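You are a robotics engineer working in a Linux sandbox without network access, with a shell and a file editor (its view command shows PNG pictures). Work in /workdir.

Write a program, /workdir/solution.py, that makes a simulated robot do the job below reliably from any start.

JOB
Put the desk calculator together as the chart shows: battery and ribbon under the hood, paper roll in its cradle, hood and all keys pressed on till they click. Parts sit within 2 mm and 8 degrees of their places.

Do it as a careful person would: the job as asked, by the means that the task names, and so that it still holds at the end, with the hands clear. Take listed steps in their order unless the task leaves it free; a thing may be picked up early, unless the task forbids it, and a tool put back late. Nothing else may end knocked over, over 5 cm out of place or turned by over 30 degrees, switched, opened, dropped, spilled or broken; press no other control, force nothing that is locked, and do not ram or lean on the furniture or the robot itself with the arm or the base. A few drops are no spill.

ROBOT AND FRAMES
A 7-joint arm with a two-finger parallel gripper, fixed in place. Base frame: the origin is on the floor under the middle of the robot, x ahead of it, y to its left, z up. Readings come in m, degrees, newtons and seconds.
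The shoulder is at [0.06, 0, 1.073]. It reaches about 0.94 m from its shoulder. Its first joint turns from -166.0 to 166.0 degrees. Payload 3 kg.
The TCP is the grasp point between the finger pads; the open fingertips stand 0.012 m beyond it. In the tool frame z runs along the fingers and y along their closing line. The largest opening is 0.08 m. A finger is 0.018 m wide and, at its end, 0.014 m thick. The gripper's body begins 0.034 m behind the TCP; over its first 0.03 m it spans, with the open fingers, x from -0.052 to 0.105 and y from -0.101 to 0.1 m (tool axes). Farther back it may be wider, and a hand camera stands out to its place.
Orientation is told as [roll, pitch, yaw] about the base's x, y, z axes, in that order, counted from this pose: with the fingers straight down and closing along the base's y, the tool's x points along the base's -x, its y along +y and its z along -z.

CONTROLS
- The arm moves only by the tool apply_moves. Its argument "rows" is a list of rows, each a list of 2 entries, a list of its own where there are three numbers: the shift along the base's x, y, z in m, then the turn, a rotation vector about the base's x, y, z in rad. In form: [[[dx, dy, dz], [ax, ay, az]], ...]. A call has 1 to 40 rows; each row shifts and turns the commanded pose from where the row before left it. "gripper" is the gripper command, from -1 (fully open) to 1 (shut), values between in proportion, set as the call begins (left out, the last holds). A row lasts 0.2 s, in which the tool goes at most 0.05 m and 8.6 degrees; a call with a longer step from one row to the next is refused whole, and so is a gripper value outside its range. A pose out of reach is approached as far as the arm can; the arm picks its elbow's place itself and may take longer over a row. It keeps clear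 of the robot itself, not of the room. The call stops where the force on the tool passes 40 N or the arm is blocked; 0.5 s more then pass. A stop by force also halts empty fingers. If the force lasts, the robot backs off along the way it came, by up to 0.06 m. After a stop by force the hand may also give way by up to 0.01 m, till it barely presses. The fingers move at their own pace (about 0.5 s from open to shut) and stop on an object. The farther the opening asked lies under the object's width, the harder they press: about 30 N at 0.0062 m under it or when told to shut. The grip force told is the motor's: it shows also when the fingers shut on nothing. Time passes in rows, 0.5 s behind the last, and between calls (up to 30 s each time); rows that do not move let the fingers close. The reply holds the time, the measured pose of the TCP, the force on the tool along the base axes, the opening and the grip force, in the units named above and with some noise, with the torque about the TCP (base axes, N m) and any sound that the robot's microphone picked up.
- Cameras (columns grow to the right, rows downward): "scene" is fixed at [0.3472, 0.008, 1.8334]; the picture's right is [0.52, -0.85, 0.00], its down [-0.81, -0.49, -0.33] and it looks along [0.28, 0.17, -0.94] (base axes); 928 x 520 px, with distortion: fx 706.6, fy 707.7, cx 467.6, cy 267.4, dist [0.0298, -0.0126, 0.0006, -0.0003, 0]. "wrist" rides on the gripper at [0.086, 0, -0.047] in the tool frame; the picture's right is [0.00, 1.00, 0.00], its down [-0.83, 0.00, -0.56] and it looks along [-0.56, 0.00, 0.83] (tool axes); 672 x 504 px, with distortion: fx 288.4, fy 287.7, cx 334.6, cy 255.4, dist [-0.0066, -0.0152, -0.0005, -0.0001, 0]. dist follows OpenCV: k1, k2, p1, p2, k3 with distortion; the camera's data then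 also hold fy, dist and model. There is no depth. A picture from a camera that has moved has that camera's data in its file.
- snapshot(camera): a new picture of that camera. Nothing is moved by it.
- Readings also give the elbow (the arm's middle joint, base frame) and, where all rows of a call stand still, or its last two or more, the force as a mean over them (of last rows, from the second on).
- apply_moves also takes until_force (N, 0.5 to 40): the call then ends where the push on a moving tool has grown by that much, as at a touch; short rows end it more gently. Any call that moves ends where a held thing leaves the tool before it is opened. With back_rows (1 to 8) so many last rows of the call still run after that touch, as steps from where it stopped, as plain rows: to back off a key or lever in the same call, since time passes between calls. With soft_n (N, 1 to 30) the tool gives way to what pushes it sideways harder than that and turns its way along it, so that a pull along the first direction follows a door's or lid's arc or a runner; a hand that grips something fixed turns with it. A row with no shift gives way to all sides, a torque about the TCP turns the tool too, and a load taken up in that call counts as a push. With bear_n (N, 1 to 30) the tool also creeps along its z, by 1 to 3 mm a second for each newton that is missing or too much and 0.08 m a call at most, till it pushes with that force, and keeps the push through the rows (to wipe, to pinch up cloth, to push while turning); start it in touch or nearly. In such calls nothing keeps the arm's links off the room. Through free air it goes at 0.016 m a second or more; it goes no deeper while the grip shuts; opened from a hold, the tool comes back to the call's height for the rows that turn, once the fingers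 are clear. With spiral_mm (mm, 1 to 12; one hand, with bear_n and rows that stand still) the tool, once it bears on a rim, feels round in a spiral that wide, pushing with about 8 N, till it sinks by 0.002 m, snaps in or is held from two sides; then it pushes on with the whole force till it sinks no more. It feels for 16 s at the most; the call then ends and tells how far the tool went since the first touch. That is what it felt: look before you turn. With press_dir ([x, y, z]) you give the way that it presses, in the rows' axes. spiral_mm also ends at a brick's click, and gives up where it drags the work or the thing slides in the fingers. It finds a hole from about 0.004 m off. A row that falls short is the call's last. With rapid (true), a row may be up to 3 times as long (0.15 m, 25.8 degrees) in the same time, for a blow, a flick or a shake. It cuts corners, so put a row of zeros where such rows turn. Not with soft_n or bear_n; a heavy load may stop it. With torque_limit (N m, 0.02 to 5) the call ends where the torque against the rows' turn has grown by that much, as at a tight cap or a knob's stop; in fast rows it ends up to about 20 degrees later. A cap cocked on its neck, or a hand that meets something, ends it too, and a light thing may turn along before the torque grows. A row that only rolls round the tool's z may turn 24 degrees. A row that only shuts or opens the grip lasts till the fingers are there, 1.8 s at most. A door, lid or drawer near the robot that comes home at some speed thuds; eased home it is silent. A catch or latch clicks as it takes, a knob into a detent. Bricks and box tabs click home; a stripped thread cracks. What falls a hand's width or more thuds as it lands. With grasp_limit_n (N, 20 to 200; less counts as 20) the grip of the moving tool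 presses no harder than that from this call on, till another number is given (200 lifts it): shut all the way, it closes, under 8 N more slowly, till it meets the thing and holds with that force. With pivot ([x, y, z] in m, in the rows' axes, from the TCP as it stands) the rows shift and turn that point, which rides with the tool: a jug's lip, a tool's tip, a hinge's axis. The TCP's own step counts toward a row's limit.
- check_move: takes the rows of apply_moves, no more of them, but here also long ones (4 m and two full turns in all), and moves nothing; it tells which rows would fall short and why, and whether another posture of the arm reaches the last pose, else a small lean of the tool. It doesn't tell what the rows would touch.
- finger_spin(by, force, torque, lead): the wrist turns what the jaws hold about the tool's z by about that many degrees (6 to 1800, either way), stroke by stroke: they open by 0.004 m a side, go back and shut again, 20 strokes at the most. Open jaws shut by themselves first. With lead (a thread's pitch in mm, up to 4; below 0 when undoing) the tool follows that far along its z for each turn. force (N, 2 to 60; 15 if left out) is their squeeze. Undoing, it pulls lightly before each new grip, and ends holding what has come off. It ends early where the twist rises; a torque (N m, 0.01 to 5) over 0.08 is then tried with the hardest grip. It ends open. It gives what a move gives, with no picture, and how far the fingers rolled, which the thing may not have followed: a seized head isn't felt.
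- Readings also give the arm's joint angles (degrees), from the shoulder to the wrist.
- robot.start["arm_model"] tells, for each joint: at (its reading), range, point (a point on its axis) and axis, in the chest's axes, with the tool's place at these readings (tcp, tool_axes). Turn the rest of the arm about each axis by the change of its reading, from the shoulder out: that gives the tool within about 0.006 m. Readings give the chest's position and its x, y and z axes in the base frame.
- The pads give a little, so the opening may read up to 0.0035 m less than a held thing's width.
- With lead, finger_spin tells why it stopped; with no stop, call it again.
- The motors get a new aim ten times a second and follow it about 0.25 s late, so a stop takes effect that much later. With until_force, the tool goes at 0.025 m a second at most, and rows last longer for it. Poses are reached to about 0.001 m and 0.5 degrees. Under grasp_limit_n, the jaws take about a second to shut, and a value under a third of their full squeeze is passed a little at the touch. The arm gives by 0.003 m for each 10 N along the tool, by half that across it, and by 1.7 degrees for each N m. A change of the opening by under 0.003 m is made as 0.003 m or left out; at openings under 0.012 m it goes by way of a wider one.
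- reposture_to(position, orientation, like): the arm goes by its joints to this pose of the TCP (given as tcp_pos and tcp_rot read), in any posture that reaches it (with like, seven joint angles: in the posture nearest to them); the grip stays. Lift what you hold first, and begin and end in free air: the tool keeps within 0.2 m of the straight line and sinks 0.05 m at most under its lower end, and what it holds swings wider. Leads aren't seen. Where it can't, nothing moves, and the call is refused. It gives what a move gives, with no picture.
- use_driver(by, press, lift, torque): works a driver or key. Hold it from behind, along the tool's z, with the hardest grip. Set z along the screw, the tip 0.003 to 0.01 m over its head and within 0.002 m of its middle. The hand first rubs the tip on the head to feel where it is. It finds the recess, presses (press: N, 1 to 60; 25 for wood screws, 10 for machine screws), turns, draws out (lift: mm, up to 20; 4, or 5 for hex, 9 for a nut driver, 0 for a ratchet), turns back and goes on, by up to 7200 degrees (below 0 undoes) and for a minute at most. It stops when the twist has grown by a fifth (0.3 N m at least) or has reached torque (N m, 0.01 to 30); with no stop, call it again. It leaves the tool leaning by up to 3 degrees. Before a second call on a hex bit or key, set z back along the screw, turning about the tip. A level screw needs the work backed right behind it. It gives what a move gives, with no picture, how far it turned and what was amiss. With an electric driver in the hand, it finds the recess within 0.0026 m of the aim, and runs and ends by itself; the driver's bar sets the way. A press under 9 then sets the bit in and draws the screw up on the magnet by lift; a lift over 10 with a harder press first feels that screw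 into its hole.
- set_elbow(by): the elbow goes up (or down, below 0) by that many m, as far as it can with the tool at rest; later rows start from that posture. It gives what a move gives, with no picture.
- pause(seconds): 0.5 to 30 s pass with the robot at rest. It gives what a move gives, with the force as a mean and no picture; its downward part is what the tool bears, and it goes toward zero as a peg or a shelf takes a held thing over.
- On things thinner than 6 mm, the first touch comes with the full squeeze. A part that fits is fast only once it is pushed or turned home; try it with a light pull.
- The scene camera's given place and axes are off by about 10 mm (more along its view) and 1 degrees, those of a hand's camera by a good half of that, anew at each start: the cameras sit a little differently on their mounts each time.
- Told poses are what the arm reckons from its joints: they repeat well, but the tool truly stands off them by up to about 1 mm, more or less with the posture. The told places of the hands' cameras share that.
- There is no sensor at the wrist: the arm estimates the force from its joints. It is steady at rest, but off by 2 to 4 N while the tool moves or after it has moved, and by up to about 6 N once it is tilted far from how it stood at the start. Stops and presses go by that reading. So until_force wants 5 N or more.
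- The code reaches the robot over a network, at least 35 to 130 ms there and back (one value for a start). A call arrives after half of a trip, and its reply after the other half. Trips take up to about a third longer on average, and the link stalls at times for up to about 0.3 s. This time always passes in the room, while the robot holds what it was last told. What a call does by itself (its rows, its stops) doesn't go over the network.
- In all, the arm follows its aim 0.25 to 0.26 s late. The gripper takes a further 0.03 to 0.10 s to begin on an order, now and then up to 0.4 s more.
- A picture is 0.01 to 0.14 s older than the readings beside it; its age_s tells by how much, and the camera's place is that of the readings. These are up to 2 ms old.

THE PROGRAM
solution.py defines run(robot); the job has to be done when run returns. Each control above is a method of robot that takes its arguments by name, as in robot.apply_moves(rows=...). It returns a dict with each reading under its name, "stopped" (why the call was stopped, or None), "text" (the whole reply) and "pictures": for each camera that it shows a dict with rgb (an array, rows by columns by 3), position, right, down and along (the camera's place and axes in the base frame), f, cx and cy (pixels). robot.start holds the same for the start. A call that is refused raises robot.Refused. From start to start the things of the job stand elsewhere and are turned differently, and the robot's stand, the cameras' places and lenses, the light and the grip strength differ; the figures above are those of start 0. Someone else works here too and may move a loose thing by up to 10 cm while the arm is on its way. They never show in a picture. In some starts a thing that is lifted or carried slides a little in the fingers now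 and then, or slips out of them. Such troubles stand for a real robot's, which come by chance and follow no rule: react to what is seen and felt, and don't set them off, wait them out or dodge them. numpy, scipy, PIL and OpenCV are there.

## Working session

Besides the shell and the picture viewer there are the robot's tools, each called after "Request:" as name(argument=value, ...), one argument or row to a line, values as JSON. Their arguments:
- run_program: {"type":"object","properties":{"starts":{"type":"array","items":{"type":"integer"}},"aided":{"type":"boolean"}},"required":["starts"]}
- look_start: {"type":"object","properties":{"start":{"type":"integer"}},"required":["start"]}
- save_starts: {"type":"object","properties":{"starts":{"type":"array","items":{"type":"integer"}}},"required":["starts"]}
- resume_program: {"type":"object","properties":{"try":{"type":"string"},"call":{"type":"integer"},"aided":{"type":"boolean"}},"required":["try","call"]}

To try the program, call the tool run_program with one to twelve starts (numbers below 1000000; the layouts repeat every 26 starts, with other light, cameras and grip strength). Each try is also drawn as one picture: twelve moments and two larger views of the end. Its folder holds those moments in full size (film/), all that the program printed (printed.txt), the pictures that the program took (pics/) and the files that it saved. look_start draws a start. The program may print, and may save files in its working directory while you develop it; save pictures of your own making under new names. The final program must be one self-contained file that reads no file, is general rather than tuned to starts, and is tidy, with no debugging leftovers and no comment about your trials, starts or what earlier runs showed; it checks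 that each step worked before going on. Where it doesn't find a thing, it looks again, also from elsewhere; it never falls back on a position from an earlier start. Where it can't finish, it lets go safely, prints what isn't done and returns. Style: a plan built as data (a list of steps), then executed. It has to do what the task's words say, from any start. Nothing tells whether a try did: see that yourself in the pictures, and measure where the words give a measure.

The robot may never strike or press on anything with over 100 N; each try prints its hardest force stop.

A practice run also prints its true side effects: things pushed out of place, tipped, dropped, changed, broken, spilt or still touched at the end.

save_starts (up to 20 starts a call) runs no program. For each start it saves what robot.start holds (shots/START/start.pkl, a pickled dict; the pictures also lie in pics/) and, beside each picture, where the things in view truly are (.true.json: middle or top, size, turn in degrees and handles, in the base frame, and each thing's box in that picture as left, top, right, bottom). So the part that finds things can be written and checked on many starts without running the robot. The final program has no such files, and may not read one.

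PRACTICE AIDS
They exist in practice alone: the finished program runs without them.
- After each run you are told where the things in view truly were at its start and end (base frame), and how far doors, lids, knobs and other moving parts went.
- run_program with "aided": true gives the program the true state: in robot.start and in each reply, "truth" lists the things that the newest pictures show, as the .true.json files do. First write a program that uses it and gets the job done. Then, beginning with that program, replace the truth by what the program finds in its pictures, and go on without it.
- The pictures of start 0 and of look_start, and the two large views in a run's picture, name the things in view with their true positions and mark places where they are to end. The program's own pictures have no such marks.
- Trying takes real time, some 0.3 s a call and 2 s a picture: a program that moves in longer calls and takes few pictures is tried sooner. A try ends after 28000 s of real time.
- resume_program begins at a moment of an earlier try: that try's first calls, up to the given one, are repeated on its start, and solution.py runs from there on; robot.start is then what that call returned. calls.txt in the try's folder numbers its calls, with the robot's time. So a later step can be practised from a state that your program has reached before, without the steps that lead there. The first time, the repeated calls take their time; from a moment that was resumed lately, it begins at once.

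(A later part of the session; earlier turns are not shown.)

```bash
cd /workdir; awk '/install:battery/{p=1} /install:roll/{p=0} p' runs/010_start0/dev.txt | cut -c1-150 | head -150
```

```text
 install:battery real 70
  pick:battery real 70
   approach:battery real 70
     -> plan_grip ('[4.82 0.00 19.15 | 0.0 40.0 0.0]', False, 51)
   #40 t63 n22 op51  [464.13 -44.59 120.40 | -0.1 40.2 167.7] e(0.3 -0.3 0.7) w51.1 F(1 0 1)  
   #41 look 19
     -> notice battery:0.92
   #42 t65 n5   [464.20 -44.10 52.80 | -0.1 40.1 167.7] e(0.1 -0.3 -0.0) w51.1 F(1 0 1)  
   #43 look 20
     -> examine ('battery', np.float64(0.92), '[0.17 0.10 -0.09 | 0.1 0.0 0.2]')
     -> examine ('battery', np.float64(0.88), '[0.11 0.06 -0.22 | 0.1 -0.0 -0.0]')
   #44 t67 n1   [464.41 -43.74 40.70 | -0.1 40.2 167.7] e(0.5 0.1 1.0) w51.1 F(0 -0 0)  
   #45 t69 n7  uf [465.26 -43.74 22.60 | -0.1 40.1 167.7] e(1.3 0.1 3.9) w51.1 F(0 -2 2)  TOUCH
     TROUBLE pick:battery the fingers met something beside the battery
     TROUBLE install:battery the fingers met something beside the battery
 recover real 84
   #46 t70 n2   [465.05 -43.53 54.00 | -0.1 40.2 167.6] e(1.1 0.3 1.4) w51.1 F(1 -2 2)  
 install:battery real 86
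  pick:battery real 86
   approach:battery real 86
     -> plan_grip ('[3.62 0.97 19.90 | -0.0 30.0 15.0]', False, 62)
   #47 t72 n7 op62  [466.53 -44.73 119.50 | 0.0 30.4 -177.2] e(1.6 0.3 0.0) w61.9 F(1 1 1)  
   #48 look 21
     -> notice battery:0.96
   #49 t75 n5   [464.48 -45.09 54.20 | -0.1 30.1 -178.6] e(0.6 -0.3 0.4) w61.9 F(0 -1 1)  
   #50 look 22
     -> examine ('battery', np.float64(0.96), '[0.00 0.06 -0.17 | 0.0 -0.0 -0.0]')
     -> examine ('battery', np.float64(0.95), '[0.03 0.04 -0.14 | 0.0 -0.0 -0.0]')
   #51 t76 n1   [464.91 -44.94 41.00 | -0.1 30.1 -178.6] e(1.1 -0.1 0.4) w61.9 F(0 0 0)  
   #52 t78 n7  uf [464.77 -44.94 19.30 | -0.1 30.1 -178.6] e(0.9 -0.1 -0.3) w61.9 F(-1 1 2)  
   #53 t80 n1 op0  [464.77 -44.94 19.40 | -0.1 30.1 -178.6] e(0.9 -0.1 -0.2) w51.1 F(-1 1 2)  
     -> pick [2.74 0.73 19.71 | -0.0 30.0 15.0] from [914.75 -117.86 780.09 | 0.0 -0.0 121.3]
  set_down real 97
   #54 t84 n15   [249.44 9.51 30.90 | 0.1 30.1 -118.3] e(0.8 0.5 -0.5) w51.1 F(2 -1 -1)  
   #55 t86 n8  uf [249.79 9.59 19.20 | 0.1 30.1 -118.4] e(1.1 0.6 0.3) w51.1 F(1 0 2)  TOUCH
   #56 t87 n1 op61  [249.72 9.51 19.20 | 0.1 30.1 -118.4] e(1.1 0.5 0.0) w61.2 F(1 0 2)  
   #57 t88 n3   [249.86 9.09 59.50 | 0.1 30.1 -118.4] e(1.2 0.1 0.3) w61.2 F(-0 0 -1)  
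  pick:battery real 106
   approach:battery real 106
     -> plan_grip ('[0.00 0.00 20.90 | 0.0 0.0 90.0]', True, 38)
   #58 t97 n40 op38  [292.96 -28.26 120.30 | 0.9 0.0 -36.2] e(0.6 0.6 -0.3) w38.1 F(2 1 -0)  
   #59 t98 n3 op38  [293.95 -28.97 120.90 | 0.0 0.1 -43.2] e(0.4 0.8 0.3) w38.1 F(1 -1 -1)  
   #60 look 23
     -> notice 0:0.93 4:0.91 2:0.94 hood:1.00 8:0.92 battery:0.95
   #61 t101 n6   [251.12 12.63 55.50 | 0.0 0.1 -43.2] e(0.7 0.7 0.5) w38.1 F(0 1 0)  
   #62 look 24
     -> examine ('battery', np.float64(0.95), '[0.07 -0.04 0.13 | -0.1 -0.0 0.1]')
     -> examine ('battery', np.float64(0.94), '[0.06 0.24 -0.25 | -0.0 0.0 -0.1]')
   #63 t102 n1   [250.98 12.35 42.10 | 0.1 0.1 -43.2] e(0.6 0.4 0.0) w38.1 F(-1 2 1)  
   #64 t104 n7  uf [250.56 12.06 20.80 | 0.0 0.1 -43.2] e(0.2 0.1 -0.3) w38.1 F(1 1 1)  
   #65 t105 n1 op0  [250.56 12.06 20.90 | 0.0 0.1 -43.2] e(0.2 0.1 -0.2) w25.5 F(1 1 1)  
     -> pick [0.00 0.06 20.72 | 0.0 0.0 90.0] from [801.76 76.15 780.58 | -0.1 -0.0 -178.5]
  insert:battery real 122
   #66 t111 n23   [64.96 -67.39 80.00 | -0.2 0.1 89.9] e(-0.0 -0.7 0.1) w25.5 F(1 0 0)  
   #67 look 25
     -> fit_calculator ('[0.06 0.01 0.38 | 0.1 0.0 0.1]', 0.97, 93)
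     -> fit_part ('[0.70 -0.65 0.57 | -0.2 0.2 -0.1]', 0.94, np.float64(0.74))
     -> slide 0.72
   #68 t112 n1   [64.95 -66.58 69.09 | -0.2 0.1 89.8] e(-0.1 0.1 0.2) w25.5 F(1 -0 0)  
   #69 t114 n10  uf [64.88 -67.08 57.09 | -0.2 0.2 89.8] e(-0.1 -0.4 0.2) w25.5 F(0 -0 2)  
   #70 t115 n1 op32  [64.88 -67.08 57.09 | -0.2 0.2 90.3] e(-0.1 -0.4 0.2) w32.5 F(0 0 2)  
  press:battery real 135
   #71 t116 n2   [65.02 -67.07 72.29 | -0.2 0.2 90.3] e(0.0 -0.4 0.2) w32.5 F(-1 -0 -1)  
   #72 t117 n1 op0  [64.95 -67.00 72.29 | -0.2 0.2 90.3] e(-0.1 -0.3 0.2) w0.0 F(-1 -1 -1)  
   #73 t119 n6  uf [65.09 -66.58 65.29 | -0.1 0.1 90.3] e(0.1 0.1 1.2) w0.0 F(0 -0 4)  
   #74 t121 n4   [65.09 -66.58 65.29 | -0.1 0.1 90.3] e(0.1 0.1 3.4) w0.0 F(-1 -1 9)  
  inspect:battery real 140
   #75 t122 n4   [64.59 -67.16 117.19 | -0.2 0.2 90.3] e(-0.4 -0.5 0.3) w0.0 F(-0 0 -1)  
   #76 look 26
     -> fit_part ('[0.73 -0.87 -0.11 | 0.5 -0.2 -0.2]', 0.83, np.float64(0.9))
 install:ribbon real 143
  pick:ribbon real 143
   approach:ribbon real 143
     -> plan_grip ('[0.00 0.00 20.90 | 0.0 0.0 180.0]', False, 55)
   #77 t125 n11 op55  [107.93 36.07 121.28 | 0.2 0.1 149.3] e(0.2 -0.7 0.3) w55.6 F(-2 -0 0)  
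   #78 look 27
     -> notice ribbon:0.95 ST:0.92 6:0.96
   #79 t128 n6   [159.10 5.03 54.61 | 0.2 0.1 149.3] e(-0.3 -0.8 -0.3) w55.6 F(1 -0 0)  
   #80 look 28
     -> examine ('ribbon', np.float64(0.92), '[0.05 0.18 0.10 | 0.1 -0.1 0.1]')
     -> examine ('ribbon', np.float64(0.9), '[0.25 0.09 0.24 | 0.0 -0.0 0.1]')
   #81 t129 n1   [159.59 5.94 42.81 | 0.2 0.1 149.3] e(0.1 -0.0 0.8) w55.6 F(1 1 0)  
   #82 t131 n7  uf [159.45 5.49 21.21 | 0.2 0.1 149.8] e(-0.1 -0.4 0.2) w55.6 F(-1 0 1)  
   #83 t133 n1 op0  [159.38 5.42 21.21 | 0.2 0.1 149.8] e(-0.2 -0.5 0.2) w43.0 F(-1 0 1)  
     -> pick [0.12 -0.00 21.11 | 0.0 0.0 180.0] from [733.67 136.44 780.89 | 0.2 -0.1 -75.6]
  set_down real 154
   #84 t135 n8   [165.32 10.25 33.01 | -0.2 0.3 179.4] e(0.1 -0.7 -0.2) w43.0 F(-0 2 1)  
   #85 t138 n8  uf [165.10 10.87 21.41 | -0.2 0.3 179.4] e(-0.1 -0.0 0.7) w43.0 F(-1 0 2)  
   #86 t139 n1 op53  [164.96 11.16 20.21 | -0.2 0.3 179.4] e(-0.2 0.2 -0.5) w53.2 F(-1 0 1)  
   #87 t140 n3   [165.17 10.00 60.61 | -0.2 0.3 179.4] e(-0.0 -1.0 -0.1) w53.2 F(-0 -0 0)  
  pick:ribbon real 162
   approach:ribbon real 162
     -> plan_grip ('[0.00 0.00 20.90 | 0.0 0.0 90.0]', True, 41)
   #88 t144 n16 op41  [166.15 70.95 120.74 | 0.2 -0.2 89.8] e(0.6 -0.1 -0.2) w41.3 F(-1 -1 1)  
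   #89 look 29
     -> notice ribbon:0.95 6:0.96
   #90 t146 n6   [165.60 10.84 54.61 | 0.2 -0.1 89.3] e(0.5 -0.2 0.2) w41.3 F(-0 -0 0)  
   #91 look 30
     -> examine ('ribbon', np.float64(0.91), '[0.01 -0.08 1.01 | 0.2 -0.1 -0.0]')
     -> examine ('ribbon', np.float64(0.84), '[0.02 -0.20 0.24 | 0.1 -0.0 -0.1]')
   #92 t148 n1   [165.74 10.97 42.41 | 0.2 -0.1 89.3] e(0.7 -0.0 -0.0) w41.3 F(-1 -1 2)  
   #93 t150 n7  uf [165.53 11.16 21.81 | 0.2 -0.1 89.3] e(0.5 0.2 0.4) w41.3 F(-2 0 2)  
   #94 t151 n1 op0  [165.03 11.23 21.81 | -0.1 -0.0 89.0] e(-0.0 0.3 0.4) w29.0 F(-0 -0 1)  
     -> pick [0.00 0.25 21.29 | 0.0 0.0 90.0] from [741.15 136.09 781.31 | 0.3 -0.1 -46.0]
  insert:ribbon real 173
   #95 t154 n10   [64.66 -12.75 80.83 | -0.1 0.2 89.9] e(-0.3 -0.0 0.3) w29.0 F(1 1 -0)  
   #96 look 31
     -> fit_calculator ('[-0.12 0.28 -0.30 | 0.0 0.0 -0.1]', 0.97, 105)
     -> fit_part ('[0.33 -0.29 0.53 | 0.9 0.5 1.0]', 0.66, np.float64(0.54))
     -> slide 0.62
   #97 t155 n1   [65.10 -12.61 69.77 | -0.2 0.2 89.9] e(0.1 0.1 0.3) w29.0 F(1 0 1)  
   #98 t157 n10  uf [64.96 -12.63 58.27 | -0.2 0.2 89.9] e(-0.0 0.1 0.8) w29.0 F(-0 1 2)  
   #99 t158 n1 op36  [65.10 -12.63 58.27 | 0.3 0.1 89.9] e(0.1 0.1 0.8) w36.0 F(-0 1 1)  
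  press:ribbon real 183
   #100 t159 n2   [65.10 -13.03 72.27 | 0.3 0.1 89.8] e(0.1 -0.1 0.2) w36.0 F(0 1 0)  
   #101 t160 n1 op0  [64.95 -12.89 72.37 | -0.2 0.2 89.9] e(-0.0 0.1 0.2) w0.0 F(-0 0 0)  
   #102 t162 n6  uf [64.75 -12.83 66.07 | -0.1 0.2 89.9] e(-0.2 0.1 2.0) w0.0 F(-1 -1 2)  TOUCH
   #103 t164 n5   [64.75 -12.69 65.97 | -0.1 0.1 89.9] e(-0.2 0.3 2.4) w0.0 F(-2 -2 7)  
   #104 t165 n4   [64.75 -12.69 65.97 | -0.1 0.1 89.9] e(-0.2 0.3 3.6) w0.0 F(-4 -2 11)  
  inspect:ribbon real 191
   #105 t167 n4   [65.14 -12.61 117.37 | -0.2 0.2 89.9] e(0.2 0.3 -0.0) w0.0 F(-1 0 -0)  
   #106 look 32
     -> fit_part ('[0.20 0.26 -0.19 | 0.8 -0.3 0.1]', 0.66, np.float64(0.84))
 install:hood real 194
  pick:hood real 194
   approach:hood real 194
     -> plan_grip ('[0.00 0.00 24.70 | 0.0 0.0 -90.0]', True, 63)
   #107 t170 n10 op63  [356.28 -24.56 125.26 | -0.3 0.1 97.2] e(-0.3 -0.3 0.0) w62.6 F(-1 1 0)  
   #108 look 33
     -> notice 0:0.99 2:0.94 4:0.92 hood:0.77 8:0.93
   #109 t173 n5   [355.81 -19.91 64.26 | -0.2 0.3 97.2] e(-0.5 -0.1 0.3) w62.6 F(1 -1 0)  
   #110 look 34
     -> examine ('hood', 0.74, '[0.10 -1.80 0.34 | 0.0 -0.1 -0.1]')
     -> examine ('hood', 0.75, '[0.04 0.03 0.10 | -0.0 -0.0 -0.0]')
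   #111 t174 n1   [355.74 -17.88 51.65 | -0.2 0.3 97.2] e(-0.3 0.2 0.3) w62.6 F(-0 0 1)  
   #112 t176 n8  uf [355.55 -18.69 24.96 | -0.2 0.3 97.2] e(-0.5 -0.6 -0.4) w62.6 F(-0 0 2)  
   #113 t178 n1 op0  [355.55 -18.69 24.96 | -0.1 0.3 97.2] e(-0.5 -0.6 -0.4) w51.1 F(-0 0 3)  
     -> pick [0.00 0.53 24.32 | 0.0 0.0 -90.0] from [855.25 -19.61 780.88 | 0.0 -0.1 142.1]
  insert:hood real 206
   #114 t182 n18   [64.87 -40.03 83.00 | 0.1 -0.0 90.1] e(-0.1 0.5 -0.3) w51.1 F(-1 1 -0)  
   #115 look 35
     -> fit_calculator ('[-0.16 -0.34 0.15 | -0.0 0.0 -0.0]', 0.8, 52)
     -> fit_part ('[0.07 0.83 -1.28 | 1.1 -0.2 0.6]', 0.53, np.float64(-0.11))
     -> slide 0.00
   #116 t183 n1   [64.89 -40.53 72.77 | -0.0 -0.0 90.2] e(-0.1 -0.0 0.4) w51.1 F(0 0 0)  
   #117 t185 n9  uf [65.25 -39.62 66.67 | -0.0 -0.1 90.2] e(0.2 0.9 5.3) w51.1 F(-1 -0 1)  TOUCH
   #118 t187 n5  uf [65.32 -39.13 65.07 | -0.1 -0.5 90.1] e(0.1 0.5 3.7) w51.1 F(-0 -0 -0)  TOUCH
   #119 t188 n4  uf [65.18 -38.85 64.37 | -0.1 -0.6 90.1] e(-0.1 0.3 3.0) w51.1 F(0 1 2)  TOUCH
     TROUBLE insert:hood the hood does not go in
     TROUBLE install:hood the hood does not go in
```

```bash
cd /workdir; ls; wc -l src/*.py; cat mk.sh; cat src/00_head.py src/10_geometry.py src/20_models.py src/25_parts.py
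```

```text
__pycache__
dev
mk.sh
pics
runs
shots
solution.py
src
start0
   14 src/00_head.py
   97 src/10_geometry.py
   32 src/20_models.py
  125 src/25_parts.py
  134 src/30_picture.py
  118 src/35_edges.py
  118 src/40_sight.py
  133 src/50_arm.py
  189 src/60_desk.py
  302 src/70_job.py
 1262 total
#!/bin/sh
cd /workdir; cat src/*.py > solution.py; for f in "$@"; do cat $f >> solution.py; done; python3 -m py_compile solution.py
"""Put the desk calculator together as its chart shows."""

from dataclasses import dataclass
from functools import lru_cache
from itertools import product

import cv2
import numpy as np
from numpy.linalg import inv
from scipy.interpolate import CubicSpline
from scipy.optimize import least_squares, minimize
from scipy.spatial import Delaunay, cKDTree
from scipy.spatial.transform import Rotation
from scipy.special import ndtr

# ---------------------------------------------------------------- geometry

MM = 0.001
UP = np.array([0.0, 0.0, 1.0])


def pose(x=0.0, y=0.0, z=0.0, yaw=0.0, pitch=0.0, roll=0.0):
    """A 4 x 4 transform; the angles are in degrees."""
    result = np.eye(4)
    result[:3, :3] = Rotation.from_euler("xyz", [roll, pitch, yaw], degrees=True).as_matrix()
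    result[:3, 3] = x, y, z
    return result


def twist(step):
    """The transform of a shift (m) and a rotation vector (rad)."""
    result = np.eye(4)
    result[:3, :3] = cv2.Rodrigues(np.array(step[3:], float))[0]
    result[:3, 3] = step[:3]
    return result


def untwist(transform):
    return np.r_[transform[:3, 3], Rotation.from_matrix(transform[:3, :3]).as_rotvec()]


def carry(transform, points):
    return np.asarray(points) @ transform[:3, :3].T + transform[:3, 3]


def raised(transform, height):
    result = transform.copy()
    result[2, 3] += height
    return result


def yaw_of(transform):
    return np.degrees(np.arctan2(-transform[0, 1], transform[1, 1]))


def tilt_of(transform):
    return np.degrees(np.arccos(np.clip(transform[2, 2], -1, 1)))


def apart(a, b):
    """The level distance between two poses."""
    return np.linalg.norm(a[:2, 3] - b[:2, 3])


def tilt_and_turn(a, b):
    """The angle between two poses, in degrees."""
    return np.degrees(np.linalg.norm(untwist(inv(a) @ b)[3:]))


def unit(vectors):
    return vectors / (np.linalg.norm(vectors, axis=-1, keepdims=True) + 1e-12)


def normalised(values):
    return unit(values - values.mean(-1, keepdims=True))


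def grid(*axes):
    return np.stack(np.meshgrid(*axes, indexing="ij"), -1).reshape(-1, len(axes))


class Box:
    """A box between two corners (mm) in a frame."""

    def __init__(self, low, high, frame=np.eye(4)):
        self.low, self.high, self.frame = np.array(low) * MM, np.array(high) * MM, frame

    def at(self, frame):
        return Box(self.low / MM, self.high / MM, frame @ self.frame)

    def corners(self, inset=0.0):
        return carry(self.frame, grid(*zip(self.low + inset, self.high - inset)))

    def points(self, spacing):
        counts = np.ceil((self.high - self.low) / spacing).astype(int) + 1
        points = grid(*map(np.linspace, self.low, self.high, counts))
        return carry(self.frame, points[((points == self.low) | (points == self.high)).any(1)])

    def distance(self, points):
        """How far points lie outside the box; below zero inside."""
        local = carry(inv(self.frame), points)
        over = np.maximum(self.low - local, local - self.high)
        return np.linalg.norm(np.maximum(over, 0), axis=-1) + np.minimum(over.max(-1), 0)

    def hides(self, eye, points, margin=0.0):
        """Which points the box covers when they are seen from the eye."""
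        start = carry(inv(self.frame), eye)
        way = carry(inv(self.frame), points) - start + 1e-12
        a, b = (self.low - margin - start) / way, (self.high + margin - start) / way
        enter, leave = np.minimum(a, b).max(-1), np.maximum(a, b).min(-1)
        return (enter < leave) & (enter < 1) & (leave > 0)

# ---------------------------------------------------------------- the robot and the fixed things (mm)

SHOULDER = np.array([0.06, 0.0, 1.073])
FINGERS_DOWN = np.diag([-1.0, 1.0, -1.0, 1.0])
FINGERTIP = 12 * MM
FULL_OPENING = 80 * MM
HAND_BODY = [Box((-22, -102, -64), (22, 102, -34)), Box((-33, -104, -125), (33, 104, -64)),
             Box((-53, -26, -105), (0, 26, -34)), Box((66, -20, -80), (106, 20, -34)),
             Box((20, -10, -125), (90, 10, -65)), Box((-55, -55, -290), (55, 55, -125))]


def finger_boxes(opening):
    half = opening / 2 / MM
    steps = [(-6, 12, 9, 14.5), (-12, -6, 9, 18), (-18, -12, 9, 22), (-40, -18, 11, 26.5)]
    return [Box((-side, low, back), (side, high, front)) for back, front, side, thick in steps
            for low, high in ((half, half + thick), (-half - thick, -half))]


NOMINAL_DESK = 0.78
DECK = Box((-105, -102.5, 0), (105, 102.5, 36))
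PLATE = Box((-98, -98, 36.5), (20, 20, 36.6))
STEMS = Box((-87, -87, 36), (9, 9, 50))
BAY = Box((43, -94, 36), (87, 14, 43.4))
DISPLAY = Box((-98, 38, 36), (20, 98, 66))
CRADLE = Box((32, 45, 36), (98, 86, 56))

CHART_LEAN = 60.0
CHART = Box((-206, 0, -6), (206, 298, 0), twist([0, 0, 0, np.radians(CHART_LEAN), 0, 0]))
CHART_PRINT = [((-206, 0, 206, 298), 1.0), ((-192, 12, 54, 252), 0.6), ((-177, 188, -51, 231), 0.15),
               ((-26, 183, 42, 236), 1.0), ((-182, 18, -44, 155), 0.3), ((-177, 23, -83, 150), 0.75),
               ((-21, 18, 39, 153), 0.95), ((-9, 90, 26, 141), 0.15), ((-6, 28, 24, 79), 0.2)]

# ---------------------------------------------------------------- the parts (mm)

# Print as strokes: (contrast, width, "x,y x,y ... | ...") through points about the part's middle.
PRINT = {
    "7": [(-1, 1.6, "-2.6,5 2.5,4.9 | 2.4,4.2 -0.1,-0.2 -1.2,-3.7")],
    "8": [(-1, 1.5, "-0.1,5.1 2.2,4.2 2,2 -0.1,0.9 -2,2.2 -2,4.1 -0.1,5.1 | 0,0.9 1.9,0.2 2.6,-2.4 -0.1,-3.7 -2.5,-2.1 -1.7,0.2 0,0.9")],
    "9": [(-1, 1.4, "-0.1,5 2,4 2.2,1.3 0.1,0.1 -2.1,0.9 -2.1,3.9 -0.1,5 | 2.7,2.6 2.3,-1.9 -0.1,-3.6 -2.3,-2.7 | -2.2,-6 2.3,-5.9")],
    "C": [(1, 2.1, "3.5,3.4 0.9,4.8 -3.1,3.2 -3,-2.2 1.1,-3.8 3.6,-2.1")],
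    "4": [(-1, 1.4, "1.6,4.8 1.6,-3.8 | 0.8,4.8 -3.2,-1 | -3.2,-1.6 3.1,-1.8")],
    "5": [(-1, 1.5, "2,4.9 -2.2,4.6 | -2.1,4.7 -2.3,0.8 | -2.3,0.8 1.6,0.9 2.5,-2.3 -0.1,-3.9 -2.4,-2.8")],
    "6": [(-1, 1.4, "0.4,1 2.1,0.2 2.4,-2.4 0.5,-3.9 -2,-2.9 -1.9,0 0.4,1 | -2.7,-1.1 -2.1,3.1 0.1,4.8 2.1,3.9 | -2.6,-6.2 2.6,-6.2")],
    "ST": [(1, 1.4, "-1.2,3.4 -4.1,4.1 -5.8,2.3 -3.4,0.9 -0.8,-0.6 -2.6,-2.7 -6,-1.7 | 1.3,3.9 6.5,3.9 | 3.8,3.9 3.8,-2.6")],
    "1": [(-1, 1.6, "0.2,4.7 0.2,-3.8 | 0,4.8 -2.3,3.9 | -2.3,-3.9 2.5,-3.9")],
    "2": [(-1, 1.5, "-2.7,3.7 0,5 2.1,2.7 -0.5,-0.6 -2.8,-3 | -2.9,-3.6 2.3,-3.7")],
    "3": [(-1, 1.5, "-2.4,3.6 -0.5,4.7 2.3,3.5 0.6,0.3 | 0,0.6 2.6,-1.6 0.4,-4 -2.6,-2.6")],
    "ADD": [(1, 1.1, "-6.4,-0.9 -5.1,2.6 | -4.7,2.5 -3.3,-1 | -6,0.1 -3.8,-0.1 | -1.6,2.6 -1.7,-1.1 | -1.6,2.6 0.9,2.1 1.3,-0.4 -1.8,-1.1 | 3.2,2.5 3.1,-1 | 3.2,2.6 5.8,2 6,-0.5 3,-1")],
    "0": [(-1, 1.6, "0.1,4.9 2.3,3.1 2.1,-2 0.3,-3.7 -1.9,-2.4 -2.3,2.8 0.1,4.9")],
    "00": [(1, 1.6, "-3.6,4.3 -1.8,3 -1.7,-1.6 -3.6,-3.2 -5.7,-1.6 -5.6,3.1 -3.6,4.3 | 3.6,4.3 5.4,3.1 5.5,-1.6 3.6,-3.2 1.5,-1.6 1.7,3.1 3.6,4.3")],
    "battery": [(-1, 1.8, "-5.3,5.7 -3.3,4.3 -3.3,1.7 -5.2,0.4 -7.8,1 -8.1,4.5 -5.3,5.7 | -2.8,2.9 -3.2,-2 -5.8,-3.8 -8.1,-2.8 | 0.4,5.7 3.8,-3.6 | 8,5.6 4.7,-3.6"),
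                (-1, 11, "-14,18 14,18")],
    "ribbon": [(0.2, 16, "0,1 0.1,1"), (0.8, 4.6, "0,1 0.1,1"), (0.4, 7, "-9,18 9,18"), (0.35, 4, "-10,-15.5 10,-15.5")],
    "hood": [(1, 54, "0,-34 0,34")],
    "roll": [(1, 50, "-7,0 7,0")],
}


def drawn(strokes, points, blur):
    """The shade of a print at points of its face."""
    flat, shade = points[:, :2] / MM, np.zeros(len(points))
    for contrast, width, paths in strokes:
        distance = np.full(len(points), np.inf)
        for path in paths.split("|"):
            knots = np.array([knot.split(",") for knot in path.split()], float)
            ends = "periodic" if (knots[0] == knots[-1]).all() else "natural"
            curve = CubicSpline(np.linspace(0, 1, len(knots)), knots, bc_type=ends)(np.linspace(0, 1, 80))
            distance = np.minimum(distance, cKDTree(curve).query(flat)[0])
        shade += contrast * (ndtr((width / 2 - distance) / blur) - ndtr((-width / 2 - distance) / blur))
    return shade


DISC = grid(np.arange(-8, 9), np.arange(-8, 9), [0])
DISC = DISC[np.linalg.norm(DISC, axis=1) < 8.3]
TURNS = np.arange(0, 360, 10)


class Part:
    """A part; its frame lies in the middle of its underside, and has the calculator's axes when it is seated."""
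    printed = True
    rounding = 1.5 * MM
    coarseness = 1.0          # mm between the points of the disc that it is recognised by
    turns = (0, 180)          # turns that leave its outline as it is
    depths = (9 * MM, 9 * MM)  # how far the fingers reach down its sides, closing along its y and along its x
    closings = (90,)          # the hand's turns from which it can be seated
    entry = 8 * MM            # height over its seat from which it is guided
    rest = 0.0                # height at which it lies before it is pressed
    let_go = 2 * MM             # greatest height at which it may be let go
    play = 1.5 * MM           # how far it may slide in the fingers and still be seated
    clicks = False
    firmness = 10.0           # N

    def __init__(self, name, size, seat):
        self.name, self.size, self.seat = name, np.array(size) * MM, pose(*np.array(seat) * MM)
        self.height = self.size[2]
        self.box = Box((-size[0] / 2, -size[1] / 2, 0), (size[0] / 2, size[1] / 2, size[2]))
        self.skin = self.box.points(4 * MM)
        self.hull = self.corners()
        self.face = self.print_points()
        self.shades = drawn(PRINT[name], self.face, 0.6)
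        disc = DISC * self.coarseness * MM
        self.templates = normalised(np.float32([drawn(PRINT[name], carry(pose(yaw=-turn), disc), 0.8 * self.coarseness)
                                                for turn in TURNS]))

    def corners(self):
        return self.box.corners(self.rounding)

    def print_points(self):
        x, y = self.size[:2] / 2 - 2 * MM
        return grid(np.linspace(-x, x, 19), np.linspace(-y, y, 31), [self.height])


class Cell(Part):
    coarseness = 1.3


class Key(Part):
    depths = (5 * MM, 5 * MM)
    closings = (0, 90)
    entry, rest, let_go, play = 9 * MM, 1 * MM, 7 * MM, 1.3 * MM
    clicks, firmness = True, 36.0

    def __init__(self, name, x, y, wide=18.7, long=18.7):
        super().__init__(name, (wide, long, 14.1), (x, y, 41))
        if wide == long:
            self.turns = (0, 90, 180, 270)

    def print_points(self):
        axis = np.linspace(-7.2, 7.2, 19) * MM
        return grid(axis, axis, [self.height])


class Hood(Part):
    printed, coarseness = False, 9.0
    depths = (14 * MM, 14 * MM)
    rest, let_go = 1 * MM, 4 * MM
    clicks, firmness = True, 36.0


class Roll(Part):
    printed, coarseness, rounding = False, 5.5, 0.0
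    depths = (28 * MM, 16 * MM)
    entry, let_go, play, firmness = 17 * MM, 4 * MM, 3 * MM, 0.0

    def corners(self):
        length, radius = self.size[:2] / 2
        return np.array([(end, radius * np.cos(angle), radius * (1 + np.sin(angle)))
                         for end in (-length, length) for angle in np.radians(np.arange(0, 360, 10))])


PARTS = [Cell("battery", (26.4, 44.7, 17.9), (65, -66.7, 36.2)), Cell("ribbon", (29.4, 43.2, 17.9), (65, -13, 36.2)),
         Hood("hood", (50.7, 114.3, 26.7), (65, -40, 36)), Roll("roll", (57, 45, 45), (65, 66, 39.5)),
         Key("7", -81, 3), Key("8", -53, 3), Key("9", -25, 3), Key("C", 3, 3),
         Key("4", -81, -25), Key("5", -53, -25), Key("6", -25, -25), Key("ST", 3, -25),
         Key("1", -81, -53), Key("2", -53, -53), Key("3", -25, -53), Key("ADD", 3, -67, long=46.7),
         Key("0", -67, -81, wide=46.7), Key("00", -25, -81)]
```

```bash
cd /workdir; cat src/30_picture.py src/35_edges.py src/40_sight.py
```

```text
# ---------------------------------------------------------------- pictures

# Colour axes in which the desk's grain and shadows count for little.
OFF_WOOD = np.float32([[0.22, 0.17, 0.11], [-0.44, 0.0, 0.90], [-0.50, 0.83, -0.24]]).T


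class Picture:
    """A picture with its camera; mount corrects the camera's told place."""

    def __init__(self, data, mount=np.eye(4), hand=()):
        self.rgb = np.asarray(data["rgb"], np.float32)
        self.shade = self.rgb @ np.float32([0.2, 0.5, 0.3])
        self.greyness = (self.rgb[..., 2] - self.rgb[..., 0]) / (self.rgb.sum(2) + 30)
        self.off_wood = self.rgb @ OFF_WOOD
        self.focus = np.array([data["f"], data.get("fy", data["f"])])
        self.centre = np.array([data["cx"], data["cy"]])
        self.lens = data.get("dist", np.zeros(5))
        self.told = np.eye(4)
        self.told[:3, :3] = Rotation.from_matrix(np.c_[data["right"], data["down"], data["along"]]).as_matrix()
        self.told[:3, 3] = data["position"]
        self.hand = hand
        self.remount(mount)

    def remount(self, mount):
        self.frame = self.told @ mount
        self.eye = self.frame[:3, 3]

    def project(self, points):
        """The pixels of points in the base frame; far outside the picture for those out of view."""
        local = (points - self.eye) @ self.frame[:3, :3]
        depth = np.maximum(local[..., 2], 1e-6)
        x, y = local[..., 0] / depth, local[..., 1] / depth
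        k1, k2, p1, p2, k3 = self.lens
        r = np.minimum(x * x + y * y, 2.6)
        bend = 1 + r * (k1 + r * (k2 + r * k3)) + 2 * np.clip(p1 * y + p2 * x, -0.1, 0.1)
        return np.clip(np.stack([x * bend + p2 * r, y * bend + p1 * r], -1) * self.focus + self.centre, -9e3, 9e3)

    def sees(self, points, covers=(), margin=1 * MM):
        """Which points are in the picture, and covered neither by the hand nor by the given boxes."""
        pixels = self.project(points)
        seen = ((pixels > 4) & (pixels < np.array(self.rgb.shape[1::-1]) - 5)).all(-1)
        for box in [*self.hand, *covers]:
            seen[seen] = ~box.hides(self.eye, points[seen], margin)
        return seen

    def read(self, image, points):
        return interpolate(image, self.project(points))


def interpolate(image, pixels):
    """The values of an image between its pixels."""
    pixels = np.clip(pixels, 0, np.array(image.shape[1::-1]) - 1.001)
    column, row = pixels[..., 0].astype(int), pixels[..., 1].astype(int)
    a, b = (pixels[..., 0] - column).astype(np.float32), (pixels[..., 1] - row).astype(np.float32)
    if image.ndim == 3:
        a, b = a[..., None], b[..., None]
    return ((image[row, column] * (1 - a) + image[row, column + 1] * a) * (1 - b)
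            + (image[row + 1, column] * (1 - a) + image[row + 1, column + 1] * a) * b)


def blurred(image, sigma):
    return cv2.GaussianBlur(image, (0, 0), sigma)


def search(picture, image, pattern, centre, reach, step, yaws, covers=()):
    """Slide and turn a pattern of points and values over the desk; gives the best correlation and its pose."""
    points, values = pattern
    half, rim = int(reach / step), int(np.linalg.norm(points[:, :2], axis=1).max() / step) + 1
    axis = np.arange(-half - rim, half + rim + 1) * step
    heights, layer_of = np.unique(points[:, 2], return_inverse=True)
    layers = []
    for height in heights:
        floor = centre + grid(axis, axis, [height])
        seen = picture.sees(floor, covers)
        layer = picture.read(image, floor)
        layer[~seen] = layer[seen].mean() if seen.any() else 0
        layers.append(layer.reshape(len(axis), len(axis)))
    squares = [layer * layer for layer in layers]
    weights, size = normalised(values).astype(np.float32), 2 * half + 1
    floor_variance = len(points) * (0.15 * image.std()) ** 2
    best = (-1.0, None)
    for yaw in yaws:
        total, square, match = np.zeros((3, size, size), np.float32)
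        cells = np.round(carry(pose(yaw=yaw), points)[:, :2] / step).astype(int) + rim
        for (i, j), k, weight in zip(cells, layer_of, weights):
            window = np.s_[i:i + size, j:j + size]
            total += layers[k][window]
            square += squares[k][window]
            match += layers[k][window] * weight
        score = match / np.sqrt(np.maximum(square - total * total / len(points), 0) + floor_variance)
        i, j = np.unravel_index(score.argmax(), score.shape)
        if score[i, j] > best[0]:
            best = (float(score[i, j]), pose(*(centre + [(i - half) * step, (j - half) * step, 0]), yaw))
    return best


def polish(pictures, images, pattern, start, covers=()):
    """Move a pattern on the desk to where it correlates best with several pictures."""
    points, values = pattern
    seen = [picture.sees(carry(start, points), covers) for picture in pictures]
    used = [(picture, image, points[s], normalised(values[s]), s.mean())
            for picture, image, s in zip(pictures, images, seen) if s.mean() > 0.3]
    if not used:
        return 0.0, start

    def moved(p):
        return start @ pose(p[0] * MM, p[1] * MM, 0, p[2])

    def misfit(p):
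        scores = [normalised(picture.read(image, carry(moved(p), own))) @ wanted
                  for picture, image, own, wanted, _ in used]
        return -np.average(scores, weights=[entry[-1] for entry in used])

    options = {"initial_simplex": np.r_[np.zeros((1, 3)), 4 * np.eye(3)], "xatol": 0.1, "fatol": 1e-3}
    result = minimize(misfit, np.zeros(3), method="Nelder-Mead", options=options)
    return -result.fun, moved(result.x)


def calculator_pattern(covered=()):
    """The light deck with its dark key plate and bay, without the places that parts cover."""
    points = grid(np.arange(-101.5, 103, 7), np.arange(-100, 36, 7), [37]) * MM
    for box in covered:
        points = points[box.distance(points) > 9 * MM]
    return points, 1.0 - ((PLATE.distance(points) < 1 * MM) | (BAY.distance(points) < 0))


def chart_pattern():
    """The chart's print, with a border of darker surroundings."""
    flat = grid(np.arange(-231, 232, 14), np.arange(7, 325, 16), [0])
    values = np.full(len(flat), 0.3)
    for (left, bottom, right, top), value in CHART_PRINT:
        values[((flat[:, :2] > (left, bottom)) & (flat[:, :2] < (right, top))).all(1)] = value
    return carry(CHART.frame, flat * MM), values

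# ---------------------------------------------------------------- exact fits


@dataclass
class Edges:
    """Points on a thing's outline (in its own frame), and where a picture shows them."""
    picture: Picture
    points: np.ndarray
    pixels: np.ndarray
    normals: np.ndarray
    expected: int

    def misfit(self, frame):
        return ((self.picture.project(carry(frame, self.points)) - self.pixels) * self.normals).sum(1)


def along(start, end, spacing, skip):
    length = np.linalg.norm(end - start)
    count = int((length - 2 * skip) / spacing)
    return start + unit(end - start) * np.linspace(skip, length - skip, max(count, 0))[:, None]


def outline(picture, frame, corners, rounding, spacing):
    """Points, tangents and outward directions on the outline of a convex thing with rounded edges."""
    eye = carry(inv(frame), picture.eye)
    local = carry(inv(picture.frame) @ frame, corners)
    flat = local[:, :2] / np.maximum(local[:, 2:], 1e-3)
    ring = corners[cv2.convexHull(flat.astype(np.float32), returnPoints=False)[:, 0]]
    found = []
    for start, end in zip(ring, np.roll(ring, -1, 0)):
        outward = unit(np.cross(end - start, start - eye))
        outward *= np.sign(outward @ (start - corners.mean(0)))
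        points = along(start, end, spacing, spacing / 2) if np.linalg.norm(end - start) > 2 * spacing else [(start + end) / 2]
        found += [(point + rounding * outward, unit(end - start), outward) for point in points]
    return np.array(found).reshape(-1, 3, 3).transpose(1, 0, 2)


def find_edges(picture, image, frame, rim, reach, covers=(), least=8.0):
    """Look across an expected outline for the strongest step: in a grey image, dark inside to light outside."""
    points, tangents, outward = rim
    seen = picture.sees(carry(frame, points), covers)
    points, tangents, outward = points[seen], tangents[seen], outward[seen]
    pixels = picture.project(carry(frame, points))
    tangent = unit(picture.project(carry(frame, points + tangents * MM / 10)) - pixels)
    normal = tangent[:, ::-1] * [-1, 1]
    normal *= np.sign(((picture.project(carry(frame, points + outward * MM / 10)) - pixels) * normal).sum(1))[:, None]
    offsets = np.arange(-reach - 1, reach + 1.01, 0.25)
    line = pixels[:, None] + normal[:, None] * offsets[:, None]
    profile = sum(interpolate(image, line + side * tangent[:, None]) for side in (-1.2, 0, 1.2)) / 3
    slope, offsets = profile[:, 8:] - profile[:, :-8], offsets[4:-4]
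    strength = np.linalg.norm(slope, axis=2) if image.ndim == 3 else np.maximum(slope, 0)
    peak = (strength[:, 1:-1] >= strength[:, :-2]) & (strength[:, 1:-1] >= strength[:, 2:])
    merit = peak * strength[:, 1:-1] * np.exp(-0.5 * (offsets[1:-1] / reach) ** 2)
    index, best = np.arange(len(points)), merit.argmax(1) + 1
    around = np.clip(best[:, None] + np.arange(-4, 5), 0, len(offsets) - 1)
    crest = np.maximum(strength[index[:, None], around] - 0.7 * strength[index, best][:, None], 0) + 1e-9
    offset = (crest * offsets[around]).sum(1) / crest.sum(1)
    good = merit[index, best - 1] > least
    return Edges(picture, points[good], (pixels + normal * offset[:, None])[good], normal[good], len(points))


def softened(misfit, scale):
    """Residuals whose squares grow only slowly for outliers."""
    return np.sign(misfit) * np.sqrt(np.log1p((misfit / scale) ** 2))


def agreement(edges, frame):
    """The share of the expected edge points that lie where the pose has them, and their number."""
    hits = sum(int((np.abs(e.misfit(frame)) < 1.0).sum()) for e in edges)
    return hits / max(sum(e.expected for e in edges), 1), hits


def calculator_edges(picture, frame, reach, covered, covers=()):
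    """The dark outlines of the key plate and, while it is bare, of the bay."""
    covers = [box.at(frame) for box in (*covered, DISPLAY, CRADLE)] + list(covers)
    red = picture.rgb[..., 0]
    plate = outline(picture, frame, PLATE.corners(), 0, 4 * MM)
    edges = [find_edges(picture, red, frame, plate, reach, covers + [BAY.at(frame)], 14)]
    if not any(box.distance(BAY.corners()).max() < 1 * MM for box in covered):
        edges.append(find_edges(picture, red, frame, outline(picture, frame, BAY.corners(), 0, 6 * MM), reach, covers, 14))
    return edges


def fit_calculator(pictures, start, covered=(), covers=(), reaches=(8, 4, 2)):
    """The calculator's pose from its edges; also the share and number of edge points that agree."""
    step, leeway = np.zeros(6), np.array([0.02, 0.02, 0.001, 0.001, 0.001, 0.1])
    for reach in reaches:
        edges = [e for p in pictures for e in calculator_edges(p, start @ twist(step), reach, covered, covers)]

        def residuals(p):
            misfit = np.concatenate([e.misfit(start @ twist(p)) for e in edges])
            return np.r_[softened(misfit, reach / 4), p / leeway]

        step = least_squares(residuals, step, x_scale=leeway, max_nfev=25).x
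    frame = start @ twist(step)
    return (frame, *agreement(edges, frame))


def fit_mount(pictures, starts, mount):
    """How the hand's camera really sits, and the calculator's pose, from several views of the calculator."""
    leeway = np.r_[[0.01] * 3, [0.02] * 3, 0.05, 0.05, 0.0005, 0.1]
    edges = [calculator_edges(picture, frame, 2, ()) for picture, frame in zip(pictures, starts)]
    x, y, yaw = *starts[0][:2, 3], yaw_of(starts[0])

    def frame_of(p):
        return pose(x + p[6], y + p[7], NOMINAL_DESK + p[8], yaw + np.degrees(p[9]))

    def residuals(p):
        for picture in pictures:
            picture.remount(twist(p[:6]))
        return np.concatenate([e.misfit(frame_of(p)) for own in edges for e in own])

    found = np.r_[untwist(mount), np.zeros(4)]
    for scale in (8, 2, 0.6):
        found = least_squares(lambda p: np.r_[softened(residuals(p), scale) / 3, p / leeway], found, x_scale=leeway).x
    spread = np.median(np.abs(residuals(found)))
    return twist(found[:6]), frame_of(found), spread

# ---------------------------------------------------------------- finding the parts

ON_DESK = np.array([0.01, 0.01, 0.0005, 0.003, 0.003, 0.3])


@dataclass
class Sighting:
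    part: Part
    frame: np.ndarray
    score: float


def propose(picture, parts, covers, desk):
    """Poses on the desk at which a picture looks like one of the parts, the likeliest first."""
    found, middle = [], picture.eye[:2] + 0.1 * unit(picture.frame[:2, 2])
    for coarseness in {part.coarseness for part in parts}:
        group = [part for part in parts if part.coarseness == coarseness]
        step, level = coarseness * MM, desk + group[0].height * (1 if group[0].printed else 0.5)
        axis = np.arange(-0.22 - 9 * step, 0.22 + 9 * step, step)
        floor = grid(middle[0] + axis, middle[1] + axis, [level])
        image = picture.shade if group[0].printed else picture.greyness
        layer = blurred(picture.read(image, floor).reshape(len(axis), -1), 0.5)
        mean = cv2.blur(layer, (11, 11))
        spread = np.sqrt(np.maximum(cv2.blur(layer * layer, (11, 11)) - mean * mean, 0))
        cells = np.argwhere(spread[8:-8, 8:-8] > (0.09 * mean[8:-8, 8:-8] + 2 if group[0].printed else 0.005)) + 8
        places = floor.reshape(len(axis), -1, 3)[tuple(cells.T)]
        seen = picture.sees(places, covers) & (np.linalg.norm(places[:, :2] - picture.eye[:2], axis=1) < 0.27)
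        cells, places = cells[seen], places[seen]
        patches = normalised(layer[cells[:, :1] + DISC[:, 0], cells[:, 1:] + DISC[:, 1]])
        for part in group if len(cells) else []:
            match = patches @ part.templates.T
            best = match.max(1)
            for _ in range(3):
                k = best.argmax()
                if best[k] > 0.6:
                    found.append(Sighting(part, pose(*places[k, :2], desk, TURNS[match[k].argmax()]), float(best[k])))
                best[np.linalg.norm(places - places[k], axis=1) < part.size.min()] = 0
    return sorted(found, key=lambda sighting: -sighting.score)


class Print:
    """A part's print as one picture should show it, apart from the uneven light on its face."""

    def __init__(self, picture, part, frame, covers):
        seen = picture.sees(carry(frame, part.face), covers)
        self.picture, self.points, self.visible = picture, part.face[seen], seen.mean() > 0.5
        if self.visible:
            x, y = self.points[:, :2].T / MM
            self.light = np.linalg.qr(np.c_[np.ones(len(x)), x, y, x * x, x * y, y * y])[0]
            self.wanted = self.evened(part.shades[seen])

    def evened(self, shades):
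        return unit(shades - self.light @ (shades @ self.light))

    def shown(self, frame):
        return self.evened(self.picture.read(self.picture.shade, carry(frame, self.points)))


def print_match(pictures, part, frame, covers=()):
    """How well the pictures show the part's print at this pose; glare in one of them counts for little."""
    prints = [Print(picture, part, frame, covers) for picture in pictures]
    matches = [own.shown(frame) @ own.wanted for own in prints if own.visible] or [0.0]
    return (np.mean(matches) + max(matches)) / 2


def fit_part(pictures, part, start, covers=(), leeway=ON_DESK, reaches=(5, 2.5, 1.5), with_print=True):
    """The pose that fits a part's outline and print best, and the share of its outline that agrees."""
    prints = [Print(picture, part, start, covers) for picture in pictures if part.printed and with_print]
    step, leeway = np.zeros(7), np.r_[leeway, 0.4]  # the last unknown: by how many pixels blur swells the outline
    widths = np.minimum(leeway, [0.1 * MM] * 3 + [0.005] * 3 + [0.1])
    for reach in reaches:
        frame = start @ twist(step[:6])
        edges = [find_edges(picture, picture.off_wood, frame,
                            outline(picture, frame, part.hull, part.rounding, part.size.sum() / 30), reach, covers)
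                 for picture in pictures]

        def residuals(p):
            moved = start @ twist(p[:6])
            outlines = [softened(e.misfit(moved) + p[6], max(reach / 4, 0.5)) for e in edges]
            shades = [8 * (own.shown(moved) - own.wanted) for own in prints if own.visible]
            return np.concatenate([*outlines, *shades, p / leeway])

        def slopes(p):
            here = residuals(p)
            return np.stack([(residuals(p + change) - here) / change.sum() for change in np.diag(widths)], 1)

        step = least_squares(residuals, step, slopes, x_scale=leeway, max_nfev=8, xtol=1e-3).x
    frame = start @ twist(step[:6])
    return frame, agreement(edges, frame)[0]


def best_views(pictures, part, frame, covers, count=3):
    """The nearest pictures that show most of the part."""
    good = [picture for picture in pictures if picture.sees(carry(frame, part.hull), covers).mean() > 0.6]
    return sorted(good, key=lambda picture: np.linalg.norm(picture.eye - frame[:3, 3]))[:count]


def examine(pictures, part, frame, covers):
    """Fit a part near a rough pose, read which one it is and how it is turned, and score the fit."""
    views = best_views(pictures, part, frame, covers)
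    if not views:
        return Sighting(part, frame, 0.0)
    if not part.printed:
        turns = (0, 45, 90, 135) if isinstance(part, Roll) else (0,)
        fits = [fit_part(views, part, frame @ pose(yaw=turn), covers, reaches=(14, 8, 4, 2, 1.5)) for turn in turns]
        return Sighting(part, *max(fits, key=lambda fit: fit[1]))

    def match(option):
        return print_match(views, *option, covers)

    if isinstance(part, Cell):
        _, frame = max(((part, frame @ pose(yaw=turn)) for turn in TURNS), key=match)
    frame, _ = fit_part(views, part, frame, covers, reaches=(5, 2.5), with_print=False)
    alike = [other for other in PARTS if (other.size == part.size).all()]
    part, frame = max(((other, frame @ pose(yaw=turn)) for other in alike for turn in part.turns), key=match)
    frame, share = fit_part(views, part, frame, covers, reaches=(2.5, 1.5))
    return Sighting(part, frame, np.sqrt(max(match((part, frame)), 0) * share))
```

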